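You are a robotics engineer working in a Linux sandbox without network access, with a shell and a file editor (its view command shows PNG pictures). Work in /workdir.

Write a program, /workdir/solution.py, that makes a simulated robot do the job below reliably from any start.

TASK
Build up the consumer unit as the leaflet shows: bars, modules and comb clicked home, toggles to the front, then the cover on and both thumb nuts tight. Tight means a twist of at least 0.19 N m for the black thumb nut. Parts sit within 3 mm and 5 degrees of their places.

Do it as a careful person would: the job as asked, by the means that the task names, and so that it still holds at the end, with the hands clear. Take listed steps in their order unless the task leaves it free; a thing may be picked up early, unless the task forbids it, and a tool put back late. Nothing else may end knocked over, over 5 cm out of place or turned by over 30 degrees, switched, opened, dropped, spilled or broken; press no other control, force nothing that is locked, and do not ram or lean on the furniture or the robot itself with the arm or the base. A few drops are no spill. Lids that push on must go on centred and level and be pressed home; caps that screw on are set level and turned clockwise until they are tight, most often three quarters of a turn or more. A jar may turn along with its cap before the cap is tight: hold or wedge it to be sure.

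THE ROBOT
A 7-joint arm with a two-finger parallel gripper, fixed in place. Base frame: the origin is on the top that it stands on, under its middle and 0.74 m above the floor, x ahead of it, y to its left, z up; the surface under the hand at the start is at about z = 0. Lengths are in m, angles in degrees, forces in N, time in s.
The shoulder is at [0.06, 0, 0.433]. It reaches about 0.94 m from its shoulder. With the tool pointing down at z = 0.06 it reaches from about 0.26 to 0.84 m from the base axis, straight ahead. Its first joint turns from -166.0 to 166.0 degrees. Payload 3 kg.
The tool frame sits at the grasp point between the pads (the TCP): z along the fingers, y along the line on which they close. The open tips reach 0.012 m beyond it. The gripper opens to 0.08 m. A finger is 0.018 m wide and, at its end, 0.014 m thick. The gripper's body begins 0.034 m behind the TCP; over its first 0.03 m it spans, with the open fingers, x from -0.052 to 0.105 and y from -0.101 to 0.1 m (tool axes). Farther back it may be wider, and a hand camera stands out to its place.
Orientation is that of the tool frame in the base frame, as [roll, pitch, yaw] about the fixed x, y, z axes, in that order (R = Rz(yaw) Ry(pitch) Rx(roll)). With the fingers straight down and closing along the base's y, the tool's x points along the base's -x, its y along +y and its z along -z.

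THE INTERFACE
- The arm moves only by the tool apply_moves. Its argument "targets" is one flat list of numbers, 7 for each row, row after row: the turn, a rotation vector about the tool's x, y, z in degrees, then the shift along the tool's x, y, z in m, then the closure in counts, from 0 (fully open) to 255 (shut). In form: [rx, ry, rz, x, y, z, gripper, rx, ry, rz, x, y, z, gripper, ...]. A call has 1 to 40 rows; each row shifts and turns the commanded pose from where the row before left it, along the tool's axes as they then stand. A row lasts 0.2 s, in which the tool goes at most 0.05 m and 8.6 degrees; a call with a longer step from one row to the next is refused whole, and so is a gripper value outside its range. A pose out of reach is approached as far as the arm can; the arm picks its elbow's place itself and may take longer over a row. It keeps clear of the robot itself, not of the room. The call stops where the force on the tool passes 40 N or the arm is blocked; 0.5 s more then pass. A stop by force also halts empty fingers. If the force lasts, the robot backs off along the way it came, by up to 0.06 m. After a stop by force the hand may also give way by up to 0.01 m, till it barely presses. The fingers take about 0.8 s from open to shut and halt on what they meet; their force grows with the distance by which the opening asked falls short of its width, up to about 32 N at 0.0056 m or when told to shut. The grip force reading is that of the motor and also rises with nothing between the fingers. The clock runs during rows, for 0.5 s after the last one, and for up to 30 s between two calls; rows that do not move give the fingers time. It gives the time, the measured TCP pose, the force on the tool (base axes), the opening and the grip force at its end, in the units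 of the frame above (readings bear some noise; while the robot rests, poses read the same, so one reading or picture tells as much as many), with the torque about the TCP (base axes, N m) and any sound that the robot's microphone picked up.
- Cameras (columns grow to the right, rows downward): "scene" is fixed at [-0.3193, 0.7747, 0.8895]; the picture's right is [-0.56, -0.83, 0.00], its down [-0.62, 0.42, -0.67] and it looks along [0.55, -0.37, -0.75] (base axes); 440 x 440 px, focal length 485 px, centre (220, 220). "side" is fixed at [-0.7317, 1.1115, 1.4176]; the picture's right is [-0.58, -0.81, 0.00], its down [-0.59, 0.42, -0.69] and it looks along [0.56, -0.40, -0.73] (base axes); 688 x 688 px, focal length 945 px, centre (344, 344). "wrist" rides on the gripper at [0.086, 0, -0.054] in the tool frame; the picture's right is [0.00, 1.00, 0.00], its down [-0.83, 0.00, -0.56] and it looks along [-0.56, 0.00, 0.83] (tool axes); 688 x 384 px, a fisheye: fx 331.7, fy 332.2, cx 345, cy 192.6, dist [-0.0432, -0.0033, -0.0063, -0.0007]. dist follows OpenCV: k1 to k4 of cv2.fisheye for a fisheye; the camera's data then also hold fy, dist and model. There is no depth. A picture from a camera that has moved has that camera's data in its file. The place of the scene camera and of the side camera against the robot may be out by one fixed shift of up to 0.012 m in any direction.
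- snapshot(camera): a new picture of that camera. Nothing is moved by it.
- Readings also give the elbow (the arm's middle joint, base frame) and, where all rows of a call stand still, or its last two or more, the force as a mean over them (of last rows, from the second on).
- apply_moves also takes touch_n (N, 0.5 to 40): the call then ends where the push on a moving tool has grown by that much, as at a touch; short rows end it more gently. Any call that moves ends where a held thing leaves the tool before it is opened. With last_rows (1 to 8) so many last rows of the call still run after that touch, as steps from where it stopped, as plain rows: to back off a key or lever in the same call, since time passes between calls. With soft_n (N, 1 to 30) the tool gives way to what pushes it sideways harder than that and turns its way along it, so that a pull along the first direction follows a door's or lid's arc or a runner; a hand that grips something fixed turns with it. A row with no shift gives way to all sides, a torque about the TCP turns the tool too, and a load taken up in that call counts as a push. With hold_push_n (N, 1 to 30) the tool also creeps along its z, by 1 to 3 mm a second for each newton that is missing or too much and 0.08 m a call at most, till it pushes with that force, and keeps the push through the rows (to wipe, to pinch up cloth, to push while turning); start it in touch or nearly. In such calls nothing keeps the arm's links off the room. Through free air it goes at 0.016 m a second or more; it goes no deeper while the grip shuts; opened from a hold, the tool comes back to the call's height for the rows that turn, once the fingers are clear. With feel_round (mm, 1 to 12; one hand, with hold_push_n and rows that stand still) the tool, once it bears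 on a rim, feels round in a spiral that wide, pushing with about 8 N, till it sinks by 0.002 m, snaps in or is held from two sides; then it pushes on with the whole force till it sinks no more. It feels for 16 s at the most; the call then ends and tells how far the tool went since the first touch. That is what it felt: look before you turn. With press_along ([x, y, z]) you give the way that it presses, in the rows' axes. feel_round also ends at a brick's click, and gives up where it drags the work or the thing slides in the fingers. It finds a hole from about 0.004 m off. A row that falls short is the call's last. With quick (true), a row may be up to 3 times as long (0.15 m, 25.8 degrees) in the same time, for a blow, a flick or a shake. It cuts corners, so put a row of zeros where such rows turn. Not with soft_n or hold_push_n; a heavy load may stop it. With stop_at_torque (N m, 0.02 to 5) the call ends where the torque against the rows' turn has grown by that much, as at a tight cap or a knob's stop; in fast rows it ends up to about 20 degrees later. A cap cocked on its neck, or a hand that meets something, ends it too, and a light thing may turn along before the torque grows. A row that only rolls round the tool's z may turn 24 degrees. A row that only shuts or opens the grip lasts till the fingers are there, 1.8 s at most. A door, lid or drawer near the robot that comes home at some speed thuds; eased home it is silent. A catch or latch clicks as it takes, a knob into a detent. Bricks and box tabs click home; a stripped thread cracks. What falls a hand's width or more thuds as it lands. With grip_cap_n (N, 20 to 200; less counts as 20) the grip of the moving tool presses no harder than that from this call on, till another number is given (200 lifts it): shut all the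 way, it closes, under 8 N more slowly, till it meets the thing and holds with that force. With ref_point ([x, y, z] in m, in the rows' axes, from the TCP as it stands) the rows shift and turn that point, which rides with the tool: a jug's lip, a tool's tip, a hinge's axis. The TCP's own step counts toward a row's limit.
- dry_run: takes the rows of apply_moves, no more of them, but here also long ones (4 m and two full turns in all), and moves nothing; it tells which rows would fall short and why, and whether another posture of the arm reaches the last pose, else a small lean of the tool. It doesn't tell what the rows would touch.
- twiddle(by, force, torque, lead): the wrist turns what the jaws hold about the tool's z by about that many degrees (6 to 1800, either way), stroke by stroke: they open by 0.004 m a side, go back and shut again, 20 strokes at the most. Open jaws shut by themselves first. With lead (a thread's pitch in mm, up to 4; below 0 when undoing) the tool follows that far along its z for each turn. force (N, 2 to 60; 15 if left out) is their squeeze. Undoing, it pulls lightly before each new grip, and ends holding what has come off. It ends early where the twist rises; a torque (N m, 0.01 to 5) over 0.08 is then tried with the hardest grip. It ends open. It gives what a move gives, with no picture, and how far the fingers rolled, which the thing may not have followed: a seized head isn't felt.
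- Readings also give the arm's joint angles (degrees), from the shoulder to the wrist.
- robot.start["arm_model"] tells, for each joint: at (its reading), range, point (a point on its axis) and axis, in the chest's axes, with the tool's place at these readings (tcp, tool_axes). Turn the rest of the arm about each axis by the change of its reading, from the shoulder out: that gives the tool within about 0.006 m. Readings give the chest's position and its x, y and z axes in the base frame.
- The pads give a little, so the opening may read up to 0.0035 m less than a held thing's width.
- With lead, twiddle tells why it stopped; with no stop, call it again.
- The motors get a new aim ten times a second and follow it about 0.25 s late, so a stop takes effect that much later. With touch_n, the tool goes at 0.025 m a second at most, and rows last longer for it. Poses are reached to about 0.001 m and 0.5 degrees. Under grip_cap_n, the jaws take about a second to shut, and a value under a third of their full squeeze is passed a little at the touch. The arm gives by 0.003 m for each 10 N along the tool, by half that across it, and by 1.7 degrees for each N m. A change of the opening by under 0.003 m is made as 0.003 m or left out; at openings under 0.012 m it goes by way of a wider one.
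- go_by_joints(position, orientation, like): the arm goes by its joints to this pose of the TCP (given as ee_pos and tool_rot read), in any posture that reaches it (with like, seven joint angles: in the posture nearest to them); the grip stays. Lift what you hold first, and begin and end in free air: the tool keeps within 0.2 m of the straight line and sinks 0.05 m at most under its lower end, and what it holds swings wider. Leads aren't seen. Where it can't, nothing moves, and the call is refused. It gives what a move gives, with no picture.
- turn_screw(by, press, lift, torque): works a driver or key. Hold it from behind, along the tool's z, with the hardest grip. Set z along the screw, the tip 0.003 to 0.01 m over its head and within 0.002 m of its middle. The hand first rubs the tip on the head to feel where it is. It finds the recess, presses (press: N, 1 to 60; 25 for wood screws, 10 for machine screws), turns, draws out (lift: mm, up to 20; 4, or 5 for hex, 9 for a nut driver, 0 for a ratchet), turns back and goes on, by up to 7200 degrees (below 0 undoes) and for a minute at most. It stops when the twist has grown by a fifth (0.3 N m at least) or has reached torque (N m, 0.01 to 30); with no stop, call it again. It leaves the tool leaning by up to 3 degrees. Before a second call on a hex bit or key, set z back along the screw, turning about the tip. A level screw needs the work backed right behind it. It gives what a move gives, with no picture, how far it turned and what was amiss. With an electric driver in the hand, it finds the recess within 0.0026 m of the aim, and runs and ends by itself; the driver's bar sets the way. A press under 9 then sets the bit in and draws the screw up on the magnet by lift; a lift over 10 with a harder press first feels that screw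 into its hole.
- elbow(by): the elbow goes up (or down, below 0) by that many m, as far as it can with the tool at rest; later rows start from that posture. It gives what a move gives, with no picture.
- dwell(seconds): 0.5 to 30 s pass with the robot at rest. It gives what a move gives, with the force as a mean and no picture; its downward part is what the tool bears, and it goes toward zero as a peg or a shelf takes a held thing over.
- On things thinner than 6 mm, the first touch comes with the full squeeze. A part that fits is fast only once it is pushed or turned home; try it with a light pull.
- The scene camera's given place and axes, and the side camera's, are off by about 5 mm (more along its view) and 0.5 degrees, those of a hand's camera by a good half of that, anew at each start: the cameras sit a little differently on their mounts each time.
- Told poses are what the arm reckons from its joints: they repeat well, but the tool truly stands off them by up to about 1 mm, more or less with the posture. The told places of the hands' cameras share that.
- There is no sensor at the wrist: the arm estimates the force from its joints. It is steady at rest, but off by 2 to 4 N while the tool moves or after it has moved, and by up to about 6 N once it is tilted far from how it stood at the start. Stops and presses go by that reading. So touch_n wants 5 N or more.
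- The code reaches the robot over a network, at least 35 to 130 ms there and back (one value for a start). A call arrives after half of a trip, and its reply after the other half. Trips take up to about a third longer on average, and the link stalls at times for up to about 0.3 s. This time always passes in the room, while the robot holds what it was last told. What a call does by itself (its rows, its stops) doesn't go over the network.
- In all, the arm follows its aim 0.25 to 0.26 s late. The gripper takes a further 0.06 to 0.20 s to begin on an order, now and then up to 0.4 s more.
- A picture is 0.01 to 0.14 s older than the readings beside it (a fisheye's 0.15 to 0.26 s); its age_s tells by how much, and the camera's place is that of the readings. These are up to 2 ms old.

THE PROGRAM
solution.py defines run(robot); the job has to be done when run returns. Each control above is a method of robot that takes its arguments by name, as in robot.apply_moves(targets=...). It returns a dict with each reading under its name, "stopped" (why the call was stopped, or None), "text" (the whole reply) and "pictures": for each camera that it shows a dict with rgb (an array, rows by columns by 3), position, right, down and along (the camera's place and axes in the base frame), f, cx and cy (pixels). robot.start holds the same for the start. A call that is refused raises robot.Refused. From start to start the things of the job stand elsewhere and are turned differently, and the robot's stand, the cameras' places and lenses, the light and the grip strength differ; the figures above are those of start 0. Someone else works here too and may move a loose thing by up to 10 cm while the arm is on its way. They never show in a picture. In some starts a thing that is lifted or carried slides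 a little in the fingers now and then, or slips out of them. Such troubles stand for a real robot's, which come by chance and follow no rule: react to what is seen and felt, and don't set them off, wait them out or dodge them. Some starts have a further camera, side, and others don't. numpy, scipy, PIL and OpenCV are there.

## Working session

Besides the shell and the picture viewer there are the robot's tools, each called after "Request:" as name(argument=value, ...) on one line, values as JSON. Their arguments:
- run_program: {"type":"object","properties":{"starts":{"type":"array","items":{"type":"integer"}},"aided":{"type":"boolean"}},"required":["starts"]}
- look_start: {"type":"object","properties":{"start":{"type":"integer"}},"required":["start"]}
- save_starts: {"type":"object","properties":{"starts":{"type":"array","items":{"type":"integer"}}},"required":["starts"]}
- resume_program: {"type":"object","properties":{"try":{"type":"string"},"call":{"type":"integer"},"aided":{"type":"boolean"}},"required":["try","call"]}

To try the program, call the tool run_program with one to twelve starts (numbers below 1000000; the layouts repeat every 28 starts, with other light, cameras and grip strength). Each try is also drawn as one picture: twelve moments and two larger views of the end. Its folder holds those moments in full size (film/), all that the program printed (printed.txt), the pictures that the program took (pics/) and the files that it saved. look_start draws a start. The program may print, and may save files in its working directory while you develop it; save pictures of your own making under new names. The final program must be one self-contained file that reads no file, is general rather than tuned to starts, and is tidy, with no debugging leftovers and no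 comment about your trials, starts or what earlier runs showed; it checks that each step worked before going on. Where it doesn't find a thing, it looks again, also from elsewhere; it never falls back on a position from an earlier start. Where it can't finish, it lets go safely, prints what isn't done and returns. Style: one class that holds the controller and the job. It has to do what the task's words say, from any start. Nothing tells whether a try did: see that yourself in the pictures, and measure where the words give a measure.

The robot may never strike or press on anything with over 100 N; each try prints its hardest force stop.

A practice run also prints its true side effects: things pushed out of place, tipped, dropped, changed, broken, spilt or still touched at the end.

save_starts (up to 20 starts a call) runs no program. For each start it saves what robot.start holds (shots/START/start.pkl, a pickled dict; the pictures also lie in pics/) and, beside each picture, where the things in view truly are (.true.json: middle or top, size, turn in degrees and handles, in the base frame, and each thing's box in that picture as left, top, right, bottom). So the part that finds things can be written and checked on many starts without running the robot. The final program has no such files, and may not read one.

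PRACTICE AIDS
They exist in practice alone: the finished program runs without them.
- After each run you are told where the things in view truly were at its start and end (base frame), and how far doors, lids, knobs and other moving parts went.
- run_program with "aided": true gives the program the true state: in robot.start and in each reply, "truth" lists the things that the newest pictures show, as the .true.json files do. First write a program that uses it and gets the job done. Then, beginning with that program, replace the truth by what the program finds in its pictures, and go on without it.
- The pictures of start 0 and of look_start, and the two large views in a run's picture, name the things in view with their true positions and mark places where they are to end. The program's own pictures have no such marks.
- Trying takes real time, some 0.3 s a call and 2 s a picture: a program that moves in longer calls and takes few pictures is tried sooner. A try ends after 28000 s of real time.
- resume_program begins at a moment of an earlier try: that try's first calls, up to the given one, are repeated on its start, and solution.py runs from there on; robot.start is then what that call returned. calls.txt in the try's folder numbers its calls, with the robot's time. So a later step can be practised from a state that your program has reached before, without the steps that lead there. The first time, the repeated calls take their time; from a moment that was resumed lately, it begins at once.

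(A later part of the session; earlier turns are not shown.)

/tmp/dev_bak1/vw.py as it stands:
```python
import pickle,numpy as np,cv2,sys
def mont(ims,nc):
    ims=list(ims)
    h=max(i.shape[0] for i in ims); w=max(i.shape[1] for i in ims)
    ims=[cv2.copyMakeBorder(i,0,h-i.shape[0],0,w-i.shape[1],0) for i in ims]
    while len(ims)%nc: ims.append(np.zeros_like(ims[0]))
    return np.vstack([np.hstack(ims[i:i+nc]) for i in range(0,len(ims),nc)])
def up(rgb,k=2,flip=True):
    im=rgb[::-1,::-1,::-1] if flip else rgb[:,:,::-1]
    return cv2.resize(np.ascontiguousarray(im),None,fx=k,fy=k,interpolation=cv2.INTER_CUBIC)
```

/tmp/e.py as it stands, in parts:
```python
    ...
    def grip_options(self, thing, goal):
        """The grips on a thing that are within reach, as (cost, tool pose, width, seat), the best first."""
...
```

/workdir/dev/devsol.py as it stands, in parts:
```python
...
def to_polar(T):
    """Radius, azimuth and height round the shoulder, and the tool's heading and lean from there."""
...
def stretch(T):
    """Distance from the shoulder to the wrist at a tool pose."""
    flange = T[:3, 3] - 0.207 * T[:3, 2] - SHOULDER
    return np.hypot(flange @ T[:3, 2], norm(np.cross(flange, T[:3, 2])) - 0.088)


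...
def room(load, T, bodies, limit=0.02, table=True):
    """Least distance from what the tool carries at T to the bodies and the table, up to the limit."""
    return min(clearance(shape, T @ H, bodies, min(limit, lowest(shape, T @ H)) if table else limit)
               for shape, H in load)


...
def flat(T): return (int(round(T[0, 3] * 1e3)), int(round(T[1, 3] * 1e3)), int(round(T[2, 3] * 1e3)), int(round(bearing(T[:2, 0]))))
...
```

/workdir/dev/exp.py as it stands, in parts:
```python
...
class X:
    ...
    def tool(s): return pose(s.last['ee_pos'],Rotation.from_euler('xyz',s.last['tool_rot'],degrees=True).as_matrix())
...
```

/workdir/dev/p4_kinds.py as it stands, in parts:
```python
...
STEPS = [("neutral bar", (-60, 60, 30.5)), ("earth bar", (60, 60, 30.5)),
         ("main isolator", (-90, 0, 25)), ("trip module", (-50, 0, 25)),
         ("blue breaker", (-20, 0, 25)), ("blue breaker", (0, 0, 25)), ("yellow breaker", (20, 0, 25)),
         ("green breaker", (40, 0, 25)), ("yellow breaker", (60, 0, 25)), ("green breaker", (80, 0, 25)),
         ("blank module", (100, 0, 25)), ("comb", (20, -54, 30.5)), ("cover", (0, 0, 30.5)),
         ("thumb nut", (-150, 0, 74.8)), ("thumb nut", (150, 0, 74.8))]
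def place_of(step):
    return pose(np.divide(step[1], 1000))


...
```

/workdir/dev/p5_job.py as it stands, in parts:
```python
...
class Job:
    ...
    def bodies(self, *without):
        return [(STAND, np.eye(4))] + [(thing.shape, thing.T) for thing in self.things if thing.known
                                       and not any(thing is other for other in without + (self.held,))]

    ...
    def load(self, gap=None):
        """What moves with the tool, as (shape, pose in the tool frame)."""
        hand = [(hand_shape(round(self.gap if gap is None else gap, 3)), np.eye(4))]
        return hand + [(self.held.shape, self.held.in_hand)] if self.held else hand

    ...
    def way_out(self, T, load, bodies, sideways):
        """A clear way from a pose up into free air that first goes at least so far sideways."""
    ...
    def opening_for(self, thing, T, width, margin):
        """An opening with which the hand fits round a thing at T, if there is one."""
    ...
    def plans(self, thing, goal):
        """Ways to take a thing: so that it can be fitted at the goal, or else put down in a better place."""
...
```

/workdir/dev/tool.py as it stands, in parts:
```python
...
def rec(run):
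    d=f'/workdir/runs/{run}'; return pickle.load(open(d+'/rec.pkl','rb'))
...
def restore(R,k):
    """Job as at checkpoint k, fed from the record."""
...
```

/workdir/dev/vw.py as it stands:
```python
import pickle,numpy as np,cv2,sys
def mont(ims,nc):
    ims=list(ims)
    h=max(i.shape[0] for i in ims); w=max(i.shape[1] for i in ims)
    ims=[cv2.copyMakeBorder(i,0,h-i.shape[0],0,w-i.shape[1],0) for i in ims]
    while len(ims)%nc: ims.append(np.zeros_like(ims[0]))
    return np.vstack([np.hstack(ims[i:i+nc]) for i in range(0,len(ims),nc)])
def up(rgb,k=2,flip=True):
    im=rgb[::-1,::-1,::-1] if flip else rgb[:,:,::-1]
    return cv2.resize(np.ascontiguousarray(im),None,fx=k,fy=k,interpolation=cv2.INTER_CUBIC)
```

```bash
cd /workdir; cat runs/024_start10/notes.txt | grep -v '\[pic' | tail -90 | cut -c1-260
```

```text
  plan thumb nut 5.09 [ 0.21 -7.05  0.01 50.55  0.   -0.  ] 0.041 (319, 207, 0, -90) [ 0.  0. 20.] [ 0.  0. 20.]
  plan thumb nut 5.09 [ 0.21 -7.05  0.01 50.55  0.   -0.  ] 0.041 (319, 207, 0, -90) [ 0.  0. 20.] [ 0.  0. 20.]
  search thumb nut [(0.59, (264, -25, 0, -144), 0, 0)]
  plan thumb nut 5.01 [ 0.21 -7.    0.01 43.   -0.    0.  ] 0.041 (319, 207, 0, -135) [ 0.  0. 20.] [ 0.  0. 20.]
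   stopped: ["row 4 (row 4: the arm would meet the robot's body; short by 0.012 m and 0.0 degrees)"] [0.9, -0.2, 0.4]
SETBACK the hand stopped 74 mm and 0 degrees short
== ('cover', (0, 0, 30.5)) 3 670.0 [14.1, 31.1, -27.1, 173.3, -33.2, -25.5, -15.2]
   call 353 cpu 103
  search cover [(0.81, (262, -243, 0, 149), 0, 0), (0.73, (262, -243, 0, 149), 0, 3), (0.73, (262, -243, 0, 149), 0, 3)]
  plan cover 0.19 [  0.34 -59.1    0.06  27.85  -0.     0.  ] 0.027 seat [ 0.  0. 20.] [ 15.41 -25.74   3.  ]
  search cover [(0.81, (262, -243, 0, -31), 0, 0), (0.81, (262, -243, 0, 149), 0, 0), (0.74, (262, -243, 0, -31), 0, 3)]
  plan cover 0.04 [  0.34 -59.09   0.06  27.83   0.     0.  ] 0.027 seat [ 0.  0. 20.] [ 15.41 -25.74   3.  ]
   in hand [ 0.34 -0.22  0.63  0.29 -0.18 -0.01] 0.79 
   unit [ 0.6  -0.14  0.   -0.   -0.   -0.23] 0.64
   in hand [ 0.14 -0.39  0.23 -0.1   0.17 -0.03] 0.78 
   error [-0.97  0.99  0.02 -0.1   0.18 -0.34] 1.99 unit [-1.04 -0.35 -0.17 -0.09  0.07  0.2 ]
   in hand [-0.12  0.28 -0.14  0.04 -0.    0.02] 0.78 
   error [-0.46  0.06 -0.33  0.15 -0.08  0.2 ] 0.74 unit [-0.88 -0.11 -0.23  0.02  0.11  0.19]
   in hand [-0.07  0.02 -0.    0.    0.   -0.02] 0.78 
   error [-0.51  0.07 -0.37  0.15 -0.06  0.19] 0.79 unit [-0.91 -0.08 -0.18  0.02  0.13  0.18]
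   in hand [-0.16  0.41 -0.2  -0.03  0.02  0.01] 0.78 
   error [ 0.64 -0.07  0.37 -0.2  -0.12 -0.31] 1.07 unit [-0.74 -0.13 -0.55 -0.1   0.09  0.19]
   in hand [-0.1   0.04  0.   -0.    0.01 -0.03] 0.78 
   error [ 0.61 -0.07  0.29 -0.17 -0.12 -0.34] 1.08 unit [-0.74  0.08 -0.47 -0.07  0.1   0.19]
   in hand [ 0.15 -0.47  0.24 -0.08 -0.05 -0.03] 0.78 
   error [ 0.02  0.18 -0.02  0.37 -0.06  0.13] 0.56 unit [-1.04 -0.09 -0.31  0.05  0.11  0.2 ]
   lowered [-0.21 -0.81  0.98  0.27  0.14  0.03] [-0.4, 0.3, -4.0] None
   lowered [-0.09 -0.08  1.18  0.37  0.14  0.13] [0.4, -1.3, -1.3] None
   seated [-0.05 -0.57  1.01  0.08  0.11  0.13] 0.86
== ('thumb nut', (-150, 0, 74.8)) 0 766.5 [0.2, 20.2, 5.1, 147.0, -6.9, 12.9, -33.1]
   call 390 cpu 132
  plan thumb nut 6.52 [ 0.21 -7.57  0.02 73.57 23.98 -7.07] 0.041 (339, -173, 0, -136) [ 0.  0. 20.] [ 0.  0. 20.]
  search thumb nut [(0.6, (264, -25, 0, 107), 0, 0)]
  plan thumb nut 5.53 [ 0.21 -7.31  0.02 53.81  8.07 -5.9 ] 0.041 (339, -173, 0, 179) [ 0.  0. 20.] [ 0.  0. 20.]
  search thumb nut [(0.56, (264, -25, 0, 180), 0, 0)]
   dry: would fall short: row 4, 5, 6 (row 4: joint 4, 6 at its end (1 is at the shoulder); short by 0.044 m and 0.0 degrees; another posture of the arm reaches the last pose)
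   dry: would fall short: row 4, 5, 6 (row 4: the arm would meet the robot's body; short by 0.031 m and 0.0 degrees; another posture of the arm reaches the last pose)
   dry: would fall short: row 5, 6, 7 (row 5: the arm would meet the robot's body; short by 0.012 m and 0.0 degrees; another posture of the arm reaches the last pose)
  plan thumb nut 6.72 [   0.2    -7.47    0.02 -112.53   18.47   -7.66] 0.041 (339, -173, 0, -136) [ 0.  0. 20.] [ 0.  0. 20.]
  search thumb nut [(0.58, (264, -25, 0, 114), 0, 0)]
  plan thumb nut 6.04 [ 0.21 -7.22  0.02 61.22 13.15 -7.22] 0.041 (339, -173, 0, 179) [ 0.  0. 20.] [ 0.  0. 20.]
  search thumb nut [(0.58, (264, -25, 0, -12), 0, 0), (0.55, (264, -25, 0, -106), 0, 0)]
  plan thumb nut 5.51 [ 0.2  -7.27  0.02 55.28  8.22 -5.7 ] 0.041 (339, -173, 0, -136) [ 0.  0. 20.] [ 0.  0. 20.]
   in hand [-0.54 -0.23  1.23  0.   -1.25  0.01] 0.54 
  plan thumb nut 0.09 [  0.33 -31.77   0.01  46.2   -0.     0.  ] 0.041 seat [ 0.  0. 20.] [ 0.  0. 20.]
  search thumb nut [(0.64, (338, -173, 0, 123), 0, 0)]
  plan thumb nut 0.02 [  0.33 -31.86   0.01  49.86  -0.     0.  ] 0.041 seat [ 0.  0. 20.] [ 0.  0. 20.]
   in hand [-0.56 -0.17  0.95  0.28 -0.37 -0.  ] 0.73 
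   unit [-0.77  0.19  0.    0.    0.    0.2 ] 0.79
   in hand [-0.13  0.07  0.23  0.11 -0.35  0.  ] 0.72 
   error [ 0.2   0.6  -0.14  0.22 -0.3   0.08] 0.61 unit [-0.04  0.04  0.22  0.15  0.07 -0.01]
   in hand [-0.12  0.16 -0.21  0.12 -0.25  0.01] 0.72 
   error [-0.24  0.22 -0.08  0.5  -0.49  0.11] 0.26 unit [-0.21  0.07  0.09  0.14  0.14 -0.03]
   lowered [-0.38 -0.1  13.81  0.5  -0.49  0.11] [-1.3, -0.7, -0.4] None
   stopped: stopped in row 6: it sank and bears again, or is held from two sides; the commanded pose is now the measured o [0.6, -1.2, 0.5]
   felt [ 0.79  1.61  6.52  0.55 -0.71  0.11] stopped in row 6: it sank and bears again, or is held from two sides; the commanded pose is now the measured one [0.6, -1.2, 0.5]
   rolled 133.58690618061647 [   0.82   -0.73    6.13   -0.77   -1.75 -133.48] None [-0.3, -0.6, 6.4]
   twiddle None 900.0 [-0.73  0.32 14.24] [-90.77   0.49  -0.51] 0.0392 [41.3, 38.9, -16.3, 123.9, 31.6, 20.6, 68.1]
   twiddle None 900.0 [-0.93  0.32 14.24] [-90.38   0.5    0.2 ] 0.0392 [37.4, 38.2, -13.1, 124.0, 25.1, 20.5, 72.2]
   twiddle the twist at the wrist rose to the torque asked for 233.0 [-0.43  0.12 15.54] [15.26 -0.18  0.26] 0.0392 [15.4, 36.9, 4.8, 124.9, -9.5, 18.8, -8.3]
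   twiddle the twist at the wrist rose to the torque asked for 1.0 [-0.83  0.52 16.24] [85.8 -0.  -0. ] 0.0383 [0.4, 38.8, 17.4, 123.8, -30.7, 21.5, -64.2]
   seated [ 0.53  0.09 -0.68 -0.06 -0.33  0.03] 0.76
== ('thumb nut', (150, 0, 74.8)) 0 1037.0 [-3.3, 31.8, 22.1, 126.7, -26.8, 26.0, -67.0]
   call 446 cpu 144
SETBACK the hand cannot get at the thumb nut
== ('thumb nut', (150, 0, 74.8)) 1 1037.0 [-3.3, 31.8, 22.1, 126.7, -26.8, 26.0, -67.0]
   call 446 cpu 146
  search thumb nut [(0.47, (181, 30, 0, 171), 0, 0), (0.42, (182, 31, -1, 162), 4, 3), (0.42, (182, 32, -1, 96), 8, 3)]
SETBACK the hand cannot get at the thumb nut
== ('thumb nut', (150, 0, 74.8)) 2 1060.5 [34.4, -30.6, -27.6, 165.8, -19.8, 43.5, -155.9]
   call 454 cpu 154
  search thumb nut [(0.48, (181, 30, 0, 171), 0, 0), (0.43, (177, 31, 19, -72), 159, 3), (0.43, (189, 39, 13, -151), 90, 1)]
SETBACK the hand cannot get at the thumb nut
== ('thumb nut', (150, 0, 74.8)) 3 1091.8 [35.2, -30.2, -28.5, 165.5, -19.9, 43.4, -155.6]
   call 462 cpu 162
  search thumb nut [(0.48, (181, 30, 0, 132), 0, 0), (0.43, (178, 27, 19, 94), 153, 3), (0.43, (175, 37, 13, -40), 90, 1)]
SETBACK the hand cannot get at the thumb nut
== ('thumb nut', (150, 0, 74.8)) 4 1123.2 [35.5, -30.4, -28.8, 165.6, -20.7, 43.6, -154.8]
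   call 470 cpu 170
  search thumb nut [(0.49, (181, 31, 0, -15), 0, 0), (0.44, (182, 30, -1, -17), 7, 3), (0.44, (183, 30, -1, 48), 10, 3)]
SETBACK the hand cannot get at the thumb nut
== ('thumb nut', (150, 0, 74.8)) 5 1154.0 [35.7, -30.8, -29.0, 165.8, -21.8, 43.7, -154.5]
   call 478 cpu 177
  search thumb nut [(0.49, (181, 30, 0, 54), 0, 0), (0.43, (183, 31, -1, 45), 9, 3), (0.43, (189, 39, 13, -149), 90, 1)]
SETBACK the hand cannot get at the thumb nut
== ('thumb nut', (150, 0, 74.8)) 6 1184.2 [36.6, -31.0, -30.3, 165.8, -21.9, 43.5, -154.4]
   call 486 cpu 185
  search thumb nut [(0.5, (181, 30, 0, -19), 0, 0), (0.45, (181, 31, -1, -17), 4, 3), (0.44, (177, 28, 19, 34), 155, 3)]
SETBACK the hand cannot get at the thumb nut
STOPPED the thumb nut could not be fitted
```

```bash
cd /workdir; cat dev/exp.py | head -70; python3 -c "
exec(open('/workdir/dev/tool.py').read())
R=rec('024_start10/')
print(R['start']['arm_model'])
import pickle
c=pickle.load(open('dev/cands.pkl','rb')); print(type(c), len(c)); print(c.keys() if isinstance(c,dict) else c[0])
"
```

```text
import pickle
exec(open('/workdir/dev/p1_geo.py').read()+open('/workdir/dev/p2_vis.py').read())
np.set_printoptions(precision=2,suppress=True,linewidth=170)
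def mkview(pic,tool,gap,mount):
    u,_,vt=np.linalg.svd(np.array([pic['right'],pic['down'],pic['along']]).T); told=pose(pic['position'],u@vt)
    return Record(image=cv2.GaussianBlur(pic['rgb'].astype(np.float32),(0,0),.6),told=told,T=told@mount,focal=np.array([pic['f'],pic['fy']]),centre=np.array([pic['cx'],pic['cy']]),lens=np.r_[pic['dist'][::-1],1],tool=tool,hand=[(hand_shape(gap+.002),tool)])
def six(T): return np.r_[T[:3,3]*1e3,rotation_vector(T[:3,:3])]
class X:
    def __init__(s,robot): s.r=robot; s.last=robot.start; s.g=0; s.mount=np.eye(4); s.log=[]; s.U=unit_shape(); s.placed=[]
    def tool(s): return pose(s.last['ee_pos'],Rotation.from_euler('xyz',s.last['tool_rot'],degrees=True).as_matrix())
    def call(s,rows,**k):
        s.last=s.r.apply_moves(targets=[float(x) for r in rows for x in r],**k)
        extra={k:v for k,v in s.last.items() if k not in ('text','time_s','ee_pos','tool_rot','wrist_force','torque','finger_gap','grasp_force','joint angles','elbow',"joints allow a turn about the tool's z of",'chest position','chest axes','truth','pictures') and v}
        extra={k:str(v)[:150] for k,v in extra.items() if k!='mean force' and not k.startswith('stop')or k=='stopped' and 'as was asked' not in v}
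        if extra: print('   !',extra)
        return s.last
    def go(s,T,step=.04,gain=1,**k):
        A=s.tool(); rv=rotation_vector(A[:3,:3].T@T[:3,:3])*gain; d=(T[:3,3]-A[:3,3])*gain
        n=int(max(1,np.ceil(norm(d)/step),np.ceil(norm(rv)/8)))
        rows=[[*(rv/n),*((A[:3,:3]@turn(i/n,rv)).T@d/n),s.g] for i in range(n)]
        for i in range(0,n,40): s.call(rows[i:i+40],**k)
    def grip(s,gap,**k):
        s.g=int(np.clip(255*(1-gap/.08),0,255)); s.call([[0]*6+[s.g]],**k)
    def look(s,name=''):
        p=s.r.snapshot(camera='wrist')['pictures']['wrist']; s.log.append(dict(name=name,pic=p,read={k:v for k,v in s.last.items() if k!='pictures'}))
        return mkview(p,s.tool(),s.last['finger_gap'],s.mount)
    def st(s,n): print(n,'pos',np.array(s.last['ee_pos'])*1e3,'F',s.last['wrist_force'],'M',s.last['torque'],'gap',s.last['finger_gap'],'gf',s.last['grasp_force'],'t',s.last['time_s'])
    def truth(s,name,i=0):
        t=[t for t in s.T0 if t['name']==name][i]; return pose([*t['centre'][:2],0],turn(t['yaw']))
    def calib(s):
        s.T0=s.r.start['truth']; U=s.truth('consumer unit'); h=bearing(U[:3,1]); V=[]
        for dx,dy,yaw in ((-.1,-.03,0),(.1,-.03,0),(.05,0,90),(-.12,0,90),(0,0,170)):
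            s.go(tool_down(apply(U,[dx,dy,.16]),h+yaw)); V.append(s.look('cal'))
        U,sup=fit_edges(s.U,U,V,[],[10,10,0,0,0,3],(5,3,2,1.5,1,.8),calibrate=True)
        s.mount=inv(V[0].told)@V[0].T; s.unit=U; print('unit',six(U),sup,'mount',six(s.mount)); s.go(tool_down(apply(U,[0,0,.2]),h+90))
    def up(s,z=.2):
        T=s.tool(); T[2,3]=z; s.go(T)
    def pick(s,shape,T,G,width,wide=.016):
        s.up(); A=T@G; B=A.copy(); B[2,3]=.2; s.g=0; s.go(B); s.go(shifted(A,[0,0,.06])); v=s.look('pre')
        T,sup=fit_edges(shape,T,[v],[(s.U,s.unit)],[5,5,0,0,0,5]); print('pick',six(T),round(sup,2))
        s.grip(width+wide); s.go(T@G,step=.015); s.grip(0); s.st('gripped'); s.up(.2); s.st('lifted'); return inv(G)
    def align(s,shape,H,goal,lift,n=3,spread=(3,.5,3,1,4,1)):
        for k in range(n):
            if k==0:
                A=s.unit@shifted(goal,[0,0,lift])@inv(H); B=A.copy(); B[2,3]=.2; s.go(B); s.go(A,step=.02)
            v=s.look('align'); known=[(sh,s.unit@g) for sh,g in s.placed]
            P,sup=fit_edges(shape,v.tool@H,[v],known+[(s.U,s.unit)],spread,frame=v.tool)
            U,su=fit_edges(s.U,s.unit,[v],known+[(shape,P)],[1,1,.7,.15,.15,.3],(2,1.2,.8),frame=pose(apply(s.unit,goal[:3,3])))
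            H=inv(v.tool)@P; want=U@shifted(goal,[0,0,lift]); e=six(inv(want)@P)
            print(' inhand',six(pose(axes=FINGERS_DOWN)@H),round(sup,2),'unit',six(inv(s.unit)@U),round(su,2),'err',e)
            if k<n-1: s.go(want@inv(H),gain=1 if norm(e)>2 else .6)
        return H,U
    def press(s,H,U,goal,force=25):
        z=lambda:six(inv(U@goal)@s.tool()@H)
        s.go(shifted(s.tool(),[0,0,-z()[2]/1e3-.003]),step=.002,touch_n=8); s.st('touch'); print('  rel',z())
        s.call([[0]*6+[s.g]]*8,hold_push_n=force); s.st('press'); print('  rel',z())
    def leave(s,shape,goal,width,wide=.01):
        s.grip(width+wide); s.go(shifted(s.tool(),[0,0,.04]),step=.02); v=s.look('left'); known=[(sh,s.unit@g) for sh,g in s.placed]
        U,su=fit_edges(s.U,s.unit,[v],known+[(shape,s.unit@goal)],[1,1,.7,.15,.15,.3],(2,1.2,.8),frame=pose(apply(s.unit,goal[:3,3])))
        P,sup=fit_edges(shape,U@goal,[v],known+[(s.U,U)],[3,3,3,3,3,3]); print(' seated',six(inv(U@goal)@P),round(sup,2)); s.placed.append((shape,goal))
    def save(s): pickle.dump(s.log,open('log.pkl','wb'))
def G_(p,h=180): return tool_down(np.array(p)/1e3,h)
def goal_(*p): return pose(np.array(p)/1e3)
{'at': [-23.95, 1.92, -1.37, 136.96, 0.07, 41.14, -25.34], 'range': [[-164.0, 164.0], [-99.0, 99.0], [-164.0, 164.0], [6.0, 174.0], [-164.0, 164.0], [-33.0, 179.0], [-209.0, 119.0]], 'point': [[0.06, 0.0, 0.0], [0.06, 0.0, 0.0], [0.0697, -0.0043, 0.3159], [0.1442, -0.0396, 0.3131], [0.4286, -0.1743, 0.078], [0.4286, -0.1743, 0.078], [0.5081, -0.212, -0.029]], 'axis': [[0.0, 0.0, 1.0], [0.406, 0.9139, 0.0], [0.0307, -0.0136, 0.9994], [0.4276, 0.904, -0.0008], [0.5942, -0.2817, -0.7534], [0.4284, 0.9036, 0.0], [-0.0004, 0.0002, -1.0]], 'slides': [False, False, False, False, False, False, False], 'tcp': [0.508, -0.212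, -0.129], 'tool_axes': [[-1.0, 0.0004, 0.0004], [0.0004, 1.0, 0.0002], [-0.0004, 0.0002, -1.0]]}
<class 'dict'> 3
dict_keys([('024_start10/', (264, -25, 0, -4)), ('024_start10/', (182, 31, 0, -48)), ('024_start19/', (159, 76, 0, 164))])
```

```bash
cd /workdir; grep -v '\[pic' runs/024_start0/notes.txt | tail -60 | cut -c1-230; cat > /tmp/b.py <<'E'
exec(open('/workdir/dev/tool.py').read())
R=rec('024_start0/'); print(len(R['states']))
job=restore(R,len(R['states'])-1)
for t in job.things: print(t.name,t.known,None if t.T is None else (flat(t.T),round(np.degrees(np.arccos(min(1,t.T[2,2])))),t.rest.rank))
tr=[r['truth'] for n,k,r in R['log'] if isinstance(r,dict) and r.get('truth')][-1]
for t in tr: print({k:v for k,v in t.items() if k in('name','centre','yaw','tilt','size')})
E
python3 /tmp/b.py
```

```text
   in hand [ 0.75 -0.22  1.18 -0.59  0.35 -0.18] 0.56 
   unit [-0.1  -0.39  0.   -0.    0.    0.03] 0.65
   in hand [ 0.27 -0.17 -0.66 -0.    0.09  0.05] 0.52 
   error [-1.74 -0.45 -0.84  0.13  0.03 -0.19] 1.76 unit [ 0.3  -0.27  0.11 -0.04  0.01  0.01]
   in hand [ 0.76  0.06  0.45 -0.02  0.4  -0.06] 0.5 
   error [ 0.18  0.13  0.36  0.15  0.42 -0.24] 0.32 unit [-0.15 -0.09  0.28 -0.03  0.02 -0.  ]
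   lowered [-0.72  0.17  1.76  0.15  0.42 -0.24] [0.2, 0.0, 2.8] None
   heard snap
   pressed {'hold_push_n': 24} (390, 236, 46, -95) [-3.6, -4.2, 24.0] snap
   seated [ 0.47 -0.56  2.27 -1.21  0.53 -0.15] 0.51
== ('main isolator', (-90, 0, 25)) 0 176.7 [45.3, 26.2, -4.6, 149.5, 24.4, 5.1, -68.8]
   call 75 cpu 43
  plan main isolator 0.06 [ 0.62 61.1   0.06 21.12 -0.   -0.  ] 0.06 seat [ 0.  0. 20.] [ 0.  0. 20.]
  search main isolator [(0.65, (362, 546, 0, -98), 0, 0), (0.31, (362, 546, 0, 82), 0, 0), (0.11, (401, 591, 0, 8), 0, 0)]
  plan main isolator 0.06 [ 0.62 61.1   0.06 21.13  0.   -0.  ] 0.06 seat [ 0.  0. 20.] [ 0.  0. 20.]
   in hand [ 0.11  0.48 -0.74  0.16 -0.4  -0.25] 0.7 
   unit [ 0.25  0.1  -0.    0.   -0.   -0.09] 0.62
   in hand [ 0.12 -0.06  0.22 -0.05  0.07  0.07] 0.7 
   error [-0.43 -0.48  0.53 -0.22 -0.12  0.22] 0.59 unit [-0.24 -0.04 -0.04  0.01 -0.01 -0.01]
   lowered [-0.46  0.02  5.03 -0.12 -0.12  0.22] [0.0, 0.4, 3.6] None
   heard snap
   pressed {'hold_push_n': 24} (341, 391, 85, -94) [-3.4, -4.6, 21.9] snap
   seated [-0.86  0.15 -0.78  0.13 -0.06  0.25] 0.73
== ('trip module', (-50, 0, 25)) 0 204.1 [68.1, 25.3, -11.2, 138.5, 17.2, 17.4, -44.3]
   call 93 cpu 45
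  plan trip module 0.05 [ 0.7  60.01  0.06 27.56  0.   -0.  ] 0.06 seat [ 0.  0. 20.] [ 0.  0. 20.]
  search trip module [(0.7, (412, 610, 0, -92), 0, 0), (0.69, (412, 610, 0, -92), 0, 0), (0.46, (414, 609, 0, 88), 0, 0)]
  plan trip module 0.04 [ 0.7  60.01  0.06 27.55 -0.   -0.  ] 0.06 seat [ 0.  0. 20.] [ 0.  0. 20.]
SETBACK the trip module is no longer in the hand
== ('trip module', (-50, 0, 25)) 1 219.8 [69.6, 22.5, -14.1, 134.1, 13.5, 24.1, -41.9]
   call 102 cpu 46
  search trip module [(0.61, (436, 603, 19, -165), 90, 1), (0.6, (436, 603, 19, -175), 90, 1), (0.56, (436, 603, 18, 114), 90, 3)]
SETBACK the hand cannot get at the trip module
== ('trip module', (-50, 0, 25)) 2 235.0 [92.2, 7.1, -46.2, 131.9, 7.6, 43.4, -95.5]
   call 110 cpu 61
  search trip module [(0.62, (436, 602, 19, 123), 90, 1), (0.61, (436, 602, 19, 79), 90, 1), (0.57, (436, 602, 19, -78), 90, 1)]
  plan green breaker 5.1 [ 0.76 61.26  0.06 27.12 -0.   -0.  ] 0.06 (88, 553, 0, -94) [ 0.  0. 20.] [ 0.  0. 20.]
  plan green breaker 5.1 [ 0.76 61.26  0.06 27.12 -0.   -0.  ] 0.06 (88, 553, 0, -94) [ 0.  0. 20.] [ 0.  0. 20.]
  search green breaker [(0.16, (424, 685, 0, -79), 0, 0), (0.16, (424, 685, 0, -79), 0, 0), (0.14, (424, 685, 0, 99), 0, 0)]
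  plan green breaker 5.3 [ 0.78 61.98  0.06 38.6   3.12 -3.91] 0.06 (88, 553, 0, -94) [ 0.  0. 20.] [ 0.  0. 20.]
  search green breaker [(0.13, (424, 684, 0, 100), 0, 0), (0.12, (424, 686, 0, -77), 0, 0), (0.12, (415, 700, 0, -108), 0, 0)]
  search green breaker [(0.6, (426, 675, 9, 113), 90, 1), (0.57, (426, 674, 10, 102), 91, 3), (0.56, (426, 674, 9, 102), 91, 3)]
SETBACK the hand cannot get at the green breaker
== ('trip module', (-50, 0, 25)) 3 302.9 [87.0, 23.4, -32.6, 109.8, 15.9, 51.4, -100.4]
   call 131 cpu 88
  search trip module [(0.64, (436, 602, 19, 113), 90, 1), (0.63, (436, 602, 19, 77), 90, 1), (0.59, (436, 602, 19, 67), 90, 3)]
SETBACK the hand cannot get at the trip module
== ('trip module', (-50, 0, 25)) 4 329.6 [81.1, 23.9, -34.4, 109.6, 17.0, 51.7, -101.2]
   call 139 cpu 102
  search trip module [(0.62, (436, 602, 19, 107), 90, 1), (0.61, (435, 602, 19, 80), 90, 1), (0.58, (435, 602, 19, -53), 90, 1)]
SETBACK the hand cannot get at the trip module
== ('trip module', (-50, 0, 25)) 5 360.0 [82.3, 24.2, -35.7, 109.6, 17.8, 51.7, -101.8]
   call 147 cpu 117
  search trip module [(0.62, (436, 602, 19, 106), 90, 1), (0.61, (436, 602, 19, 82), 90, 1), (0.58, (436, 602, 19, -53), 90, 1)]
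SETBACK the hand cannot get at the trip module
== ('trip module', (-50, 0, 25)) 6 391.6 [81.3, 23.8, -34.5, 109.7, 16.9, 51.5, -101.1]
   call 155 cpu 132
  search trip module [(0.61, (436, 602, 19, 108), 90, 1), (0.61, (436, 602, 19, 108), 90, 1), (0.6, (436, 602, 19, 90), 90, 1)]
SETBACK the hand cannot get at the trip module
STOPPED the trip module could not be fitted
10
unit True ((334, 301, 0, -94), 0, 0)
cover True ((375, -51, 0, -179), 0, 0)
leaflet True ((535, 384, 2, -82), 30, 0)
blue breaker True ((216, 533, 0, -91), 0, 0)
blue breaker True ((142, 637, 0, -106), 0, 0)
yellow breaker True ((248, 583, 0, -83), 0, 0)
yellow breaker True ((168, 733, 0, -77), 0, 0)
green breaker True ((243, 672, 0, -110), 0, 0)
green breaker True ((426, 675, 9, 113), 90, 1)
trip module True ((436, 602, 19, 106), 90, 1)
blank module True ((347, 751, 0, -59), 0, 0)
comb True ((163, 163, 0, -95), 0, 0)
thumb nut True ((297, 75, 0, -102), 0, 0)
thumb nut True ((441, 78, 0, -81), 0, 0)
{'name': 'consumer unit', 'centre': [0.334, 0.3, 0.045], 'size': [0.37, 0.2, 0.089], 'yaw': -94.0, 'tilt': 0}
{'name': 'white front cover', 'centre': [0.375, -0.052, 0.031], 'size': [0.34, 0.16, 0.062], 'yaw': 1.0, 'tilt': 0}
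{'name': 'main isolator', 'centre': [0.341, 0.39, 0.062], 'size': [0.038, 0.082, 0.073], 'yaw': -94.0, 'tilt': 0}
{'name': 'trip module', 'centre': [0.46, 0.574, 0.019], 'size': [0.038, 0.082, 0.073], 'yaw': -70.0, 'tilt': 90}
{'name': 'blue breaker', 'centre': [0.216, 0.532, 0.037], 'size': [0.018, 0.082, 0.073], 'yaw': -91.0, 'tilt': 0}
{'name': 'blue breaker', 'centre': [0.141, 0.636, 0.037], 'size': [0.018, 0.082, 0.073], 'yaw': -105.0, 'tilt': 0}
{'name': 'yellow breaker', 'centre': [0.248, 0.583, 0.037], 'size': [0.018, 0.082, 0.073], 'yaw': -84.0, 'tilt': 0}
{'name': 'green breaker', 'centre': [0.243, 0.671, 0.037], 'size': [0.018, 0.082, 0.073], 'yaw': -110.0, 'tilt': 0}
{'name': 'yellow breaker', 'centre': [0.167, 0.733, 0.037], 'size': [0.018, 0.082, 0.073], 'yaw': -77.0, 'tilt': 0}
{'name': 'green breaker', 'centre': [0.419, 0.71, 0.009], 'size': [0.018, 0.082, 0.073], 'yaw': 83.0, 'tilt': 90}
{'name': 'blank module', 'centre': [0.347, 0.751, 0.033], 'size': [0.018, 0.082, 0.065], 'yaw': -59.0, 'tilt': 0}
{'name': 'blue neutral bar', 'centre': [0.399, 0.355, 0.043], 'size': [0.09, 0.014, 0.026], 'yaw': -94.0, 'tilt': 0}
{'name': 'green earth bar', 'centre': [0.389, 0.236, 0.043], 'size': [0.09, 0.014, 0.026], 'yaw': 85.0, 'tilt': 0}
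{'name': 'orange busbar comb', 'centre': [0.17, 0.162, 0.02], 'size': [0.14, 0.027, 0.04], 'yaw': -95.0, 'tilt': 0}
{'name': 'black thumb nut', 'centre': [0.296, 0.074, 0.008], 'size': [0.026, 0.025, 0.016], 'yaw': -91.0, 'tilt': 0}
{'name': 'black thumb nut', 'centre': [0.441, 0.078, 0.008], 'size': [0.026, 0.025, 0.016], 'yaw': -78.0, 'tilt': 0}
```

```bash
cd /workdir; cat > /tmp/b.py <<'E'
exec(open('/workdir/dev/tool.py').read())
R=rec('024_start0/')
job=restore(R,len(R['states'])-1)
for th in (job.things[8],job.things[9]):
    opts=job.grip_options(th,place_of(STEPS[3]))
    print(th.name,len(opts))
    for cost,T,width,seat in opts[:12]:
        gap=job.opening_for(th,T,width,.003); g2=job.opening_for(th,T,width,.0005)
        print(round(cost,2),to_polar(T).round(3),round(stretch(T),3),width,gap,g2, g2 and bool(job.way_out(T,job.load(g2),job.bodies(),0)))
    print([ (round(p.cost,2),p.width,p.rest.rank) for p in islice(job.plans(th,place_of(STEPS[3])),6)])
E
python3 /tmp/b.py
```

```text
green breaker 43
9.0 [  0.81  63.9    0.02  36.64  11.94 -16.05] 0.712 0.0444 None None None
9.05 [  0.81  63.88   0.02  36.66  14.93 -20.06] 0.705 0.0444 None None None
9.14 [  0.76  63.92   0.01 126.62  -0.     0.  ] 0.701 0.0212 None None None
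9.17 [  0.76  63.94   0.01 126.6   -4.01  -2.98] 0.692 0.0212 None None None
9.23 [  0.81  63.87   0.02  36.67  17.92 -24.06] 0.699 0.0444 None None None
9.26 [  0.76  63.92   0.01 -53.38  -0.     0.  ] 0.701 0.0212 None None None
9.29 [  0.76  63.94   0.01 -53.4   -4.01  -2.98] 0.692 0.0212 None None None
9.34 [  0.76  63.97   0.01 126.57  -8.03  -5.96] 0.684 0.0212 None None None
9.43 [  0.81  64.09   0.02  36.45  14.85 -20.11] 0.709 0.0444 None None None
9.46 [  0.76  63.97   0.01 -53.43  -8.03  -5.96] 0.684 0.0212 None None None
9.54 [  0.76  63.89   0.01 126.65   4.01   2.98] 0.71 0.0212 None None None
9.55 [  0.76  64.     0.02 126.55 -12.05  -8.93] 0.677 0.0212 None None None
[]
trip module 161
5.58 [ 0.69 53.53  0.02 77.28 24.39 -5.51] 0.634 0.0444 None None None
5.75 [ 0.69 53.5   0.02 77.31 29.27 -6.59] 0.635 0.0444 None None None
5.88 [ 0.69 53.13  0.02 77.68 24.42 -5.33] 0.633 0.0444 None None None
6.05 [ 0.69 53.1   0.02 77.71 29.31 -6.39] 0.634 0.0444 None None None
6.27 [ 0.69 53.47  0.03 77.34 34.15 -7.67] 0.635 0.0444 None None None
6.51 [   0.69   53.44    0.02 -102.64   39.03   -8.75] 0.64 0.0444 None None None
6.57 [ 0.69 53.07  0.03 77.74 34.2  -7.43] 0.634 0.0444 None None None
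6.68 [   0.69   53.42    0.02 -102.61   43.91   -9.82] 0.643 0.0444 None None None
6.81 [   0.69   53.04    0.02 -102.23   39.09   -8.47] 0.639 0.0444 None None None
6.85 [   0.69   53.39    0.02 -102.59   48.8   -10.89] 0.648 0.0444 None None None
6.98 [   0.69   53.01    0.02 -102.21   43.98   -9.51] 0.643 0.0444 None None None
7.15 [   0.69   52.99    0.02 -102.18   48.87  -10.55] 0.648 0.0444 None None None
[(np.float64(8.39), 0.0603, 1), (np.float64(8.52), 0.0603, 1), (np.float64(8.55), 0.0603, 1), (np.float64(8.55), 0.0603, 1), (np.float64(8.69), 0.0603, 1), (np.float64(8.69), 0.0603, 1)]
```

```bash
cd /workdir; cat >> /tmp/b.py <<'E'
th=job.things[8]
for cost,T,width,seat in job.grip_options(th,None)[:43]:
    hand=job.load(width+.0055)
    print(round(cost,2),width,[(o.name[:5],round(room(hand,T,[(o.shape,o.T)],.02,False)*1e3,1)) for o in job.things if room(hand,T,[(o.shape,o.T)],.02,False)<.004])
E
python3 /tmp/b.py | tail -43
```

```text
9.0 0.0444 [('green', np.float64(-2.0)), ('trip ', np.float64(-2.9))]
9.05 0.0444 [('green', np.float64(-2.5)), ('trip ', np.float64(-4.6))]
9.14 0.0212 [('green', np.float64(-6.7)), ('blank', np.float64(-7.1))]
9.17 0.0212 [('green', np.float64(-8.2)), ('blank', np.float64(-7.3))]
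9.23 0.0444 [('green', np.float64(-2.2)), ('trip ', np.float64(-6.4))]
9.26 0.0212 [('green', np.float64(-6.7)), ('blank', np.float64(-7.1))]
9.29 0.0212 [('green', np.float64(1.8)), ('green', np.float64(-8.2)), ('blank', np.float64(-7.3))]
9.34 0.0212 [('green', np.float64(-7.4)), ('blank', np.float64(-7.9))]
9.43 0.0444 [('green', np.float64(1.6)), ('trip ', np.float64(-4.1))]
9.46 0.0212 [('green', np.float64(-4.1)), ('green', np.float64(-7.4)), ('blank', np.float64(-7.9))]
9.54 0.0212 [('green', np.float64(-6.7)), ('blank', np.float64(-7.3))]
9.55 0.0212 [('green', np.float64(-6.7)), ('blank', np.float64(-7.3))]
9.6 0.0444 [('green', np.float64(2.1)), ('trip ', np.float64(-4.6))]
9.66 0.0212 [('green', np.float64(-6.7)), ('blank', np.float64(-7.3))]
9.67 0.0212 [('green', np.float64(-9.5)), ('green', np.float64(-6.7)), ('blank', np.float64(-7.3))]
9.68 0.0603 [('green', np.float64(0.4)), ('blank', np.float64(-3.7))]
9.75 0.0212 [('green', np.float64(-8.2)), ('blank', np.float64(-9.5))]
9.77 0.0603 [('green', np.float64(0.2)), ('blank', np.float64(-9.4))]
9.79 0.0603 [('green', np.float64(0.4)), ('blank', np.float64(-3.7))]
9.85 0.0455 [('green', np.float64(-2.3)), ('trip ', np.float64(1.5))]
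9.87 0.0212 [('green', np.float64(-13.0)), ('green', np.float64(-8.2)), ('blank', np.float64(-9.5))]
9.88 0.0603 [('green', np.float64(0.2)), ('blank', np.float64(-9.4))]
9.88 0.0603 [('green', np.float64(0.0)), ('blank', np.float64(-14.4))]
9.95 0.0212 [('green', np.float64(-7.6)), ('blank', np.float64(-11.9))]
9.95 0.0455 [('green', np.float64(-2.3)), ('trip ', np.float64(1.5))]
9.96 0.0455 [('green', np.float64(-2.8)), ('trip ', np.float64(0.5)), ('blank', np.float64(1.0))]
10.01 0.0603 [('green', np.float64(-0.1)), ('blank', np.float64(-17.6))]
10.06 0.0212 [('green', np.float64(-10.7)), ('green', np.float64(-7.6)), ('blank', np.float64(-11.9))]
10.08 0.0455 [('green', np.float64(-2.9)), ('trip ', np.float64(0.3)), ('blank', np.float64(-3.2))]
10.08 0.0603 [('green', np.float64(0.0)), ('blank', np.float64(-13.4))]
10.14 0.0212 [('green', np.float64(-6.4)), ('blank', np.float64(-14.2))]
10.15 0.0603 [('green', np.float64(-0.5)), ('blank', np.float64(-20.3))]
10.15 0.0455 [('green', np.float64(-2.0)), ('trip ', np.float64(1.6)), ('blank', np.float64(1.7))]
10.22 0.0455 [('green', np.float64(-4.7)), ('trip ', np.float64(-0.5)), ('blank', np.float64(-8.0))]
10.3 0.0603 [('green', np.float64(-1.2)), ('blank', np.float64(-24.1))]
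10.33 0.0212 [('green', np.float64(-6.7)), ('blank', np.float64(-17.6))]
10.36 0.0212 [('green', np.float64(-10.7)), ('green', np.float64(-6.4)), ('blank', np.float64(-13.2))]
10.37 0.0455 [('green', np.float64(-8.7)), ('trip ', np.float64(-1.0)), ('blank', np.float64(-15.5))]
10.51 0.0212 [('green', np.float64(-6.5)), ('blank', np.float64(-20.1))]
10.65 0.0603 [('green', np.float64(0.5)), ('blank', np.float64(-25.4))]
10.69 0.0212 [('green', np.float64(3.8)), ('green', np.float64(-5.7)), ('blank', np.float64(-20.4))]
10.7 0.0455 [('green', np.float64(-10.5)), ('trip ', np.float64(0.4)), ('blank', np.float64(-20.2))]
11.07 0.0212 [('green', np.float64(-4.7)), ('green', np.float64(-5.7)), ('blank', np.float64(-18.1))]
```

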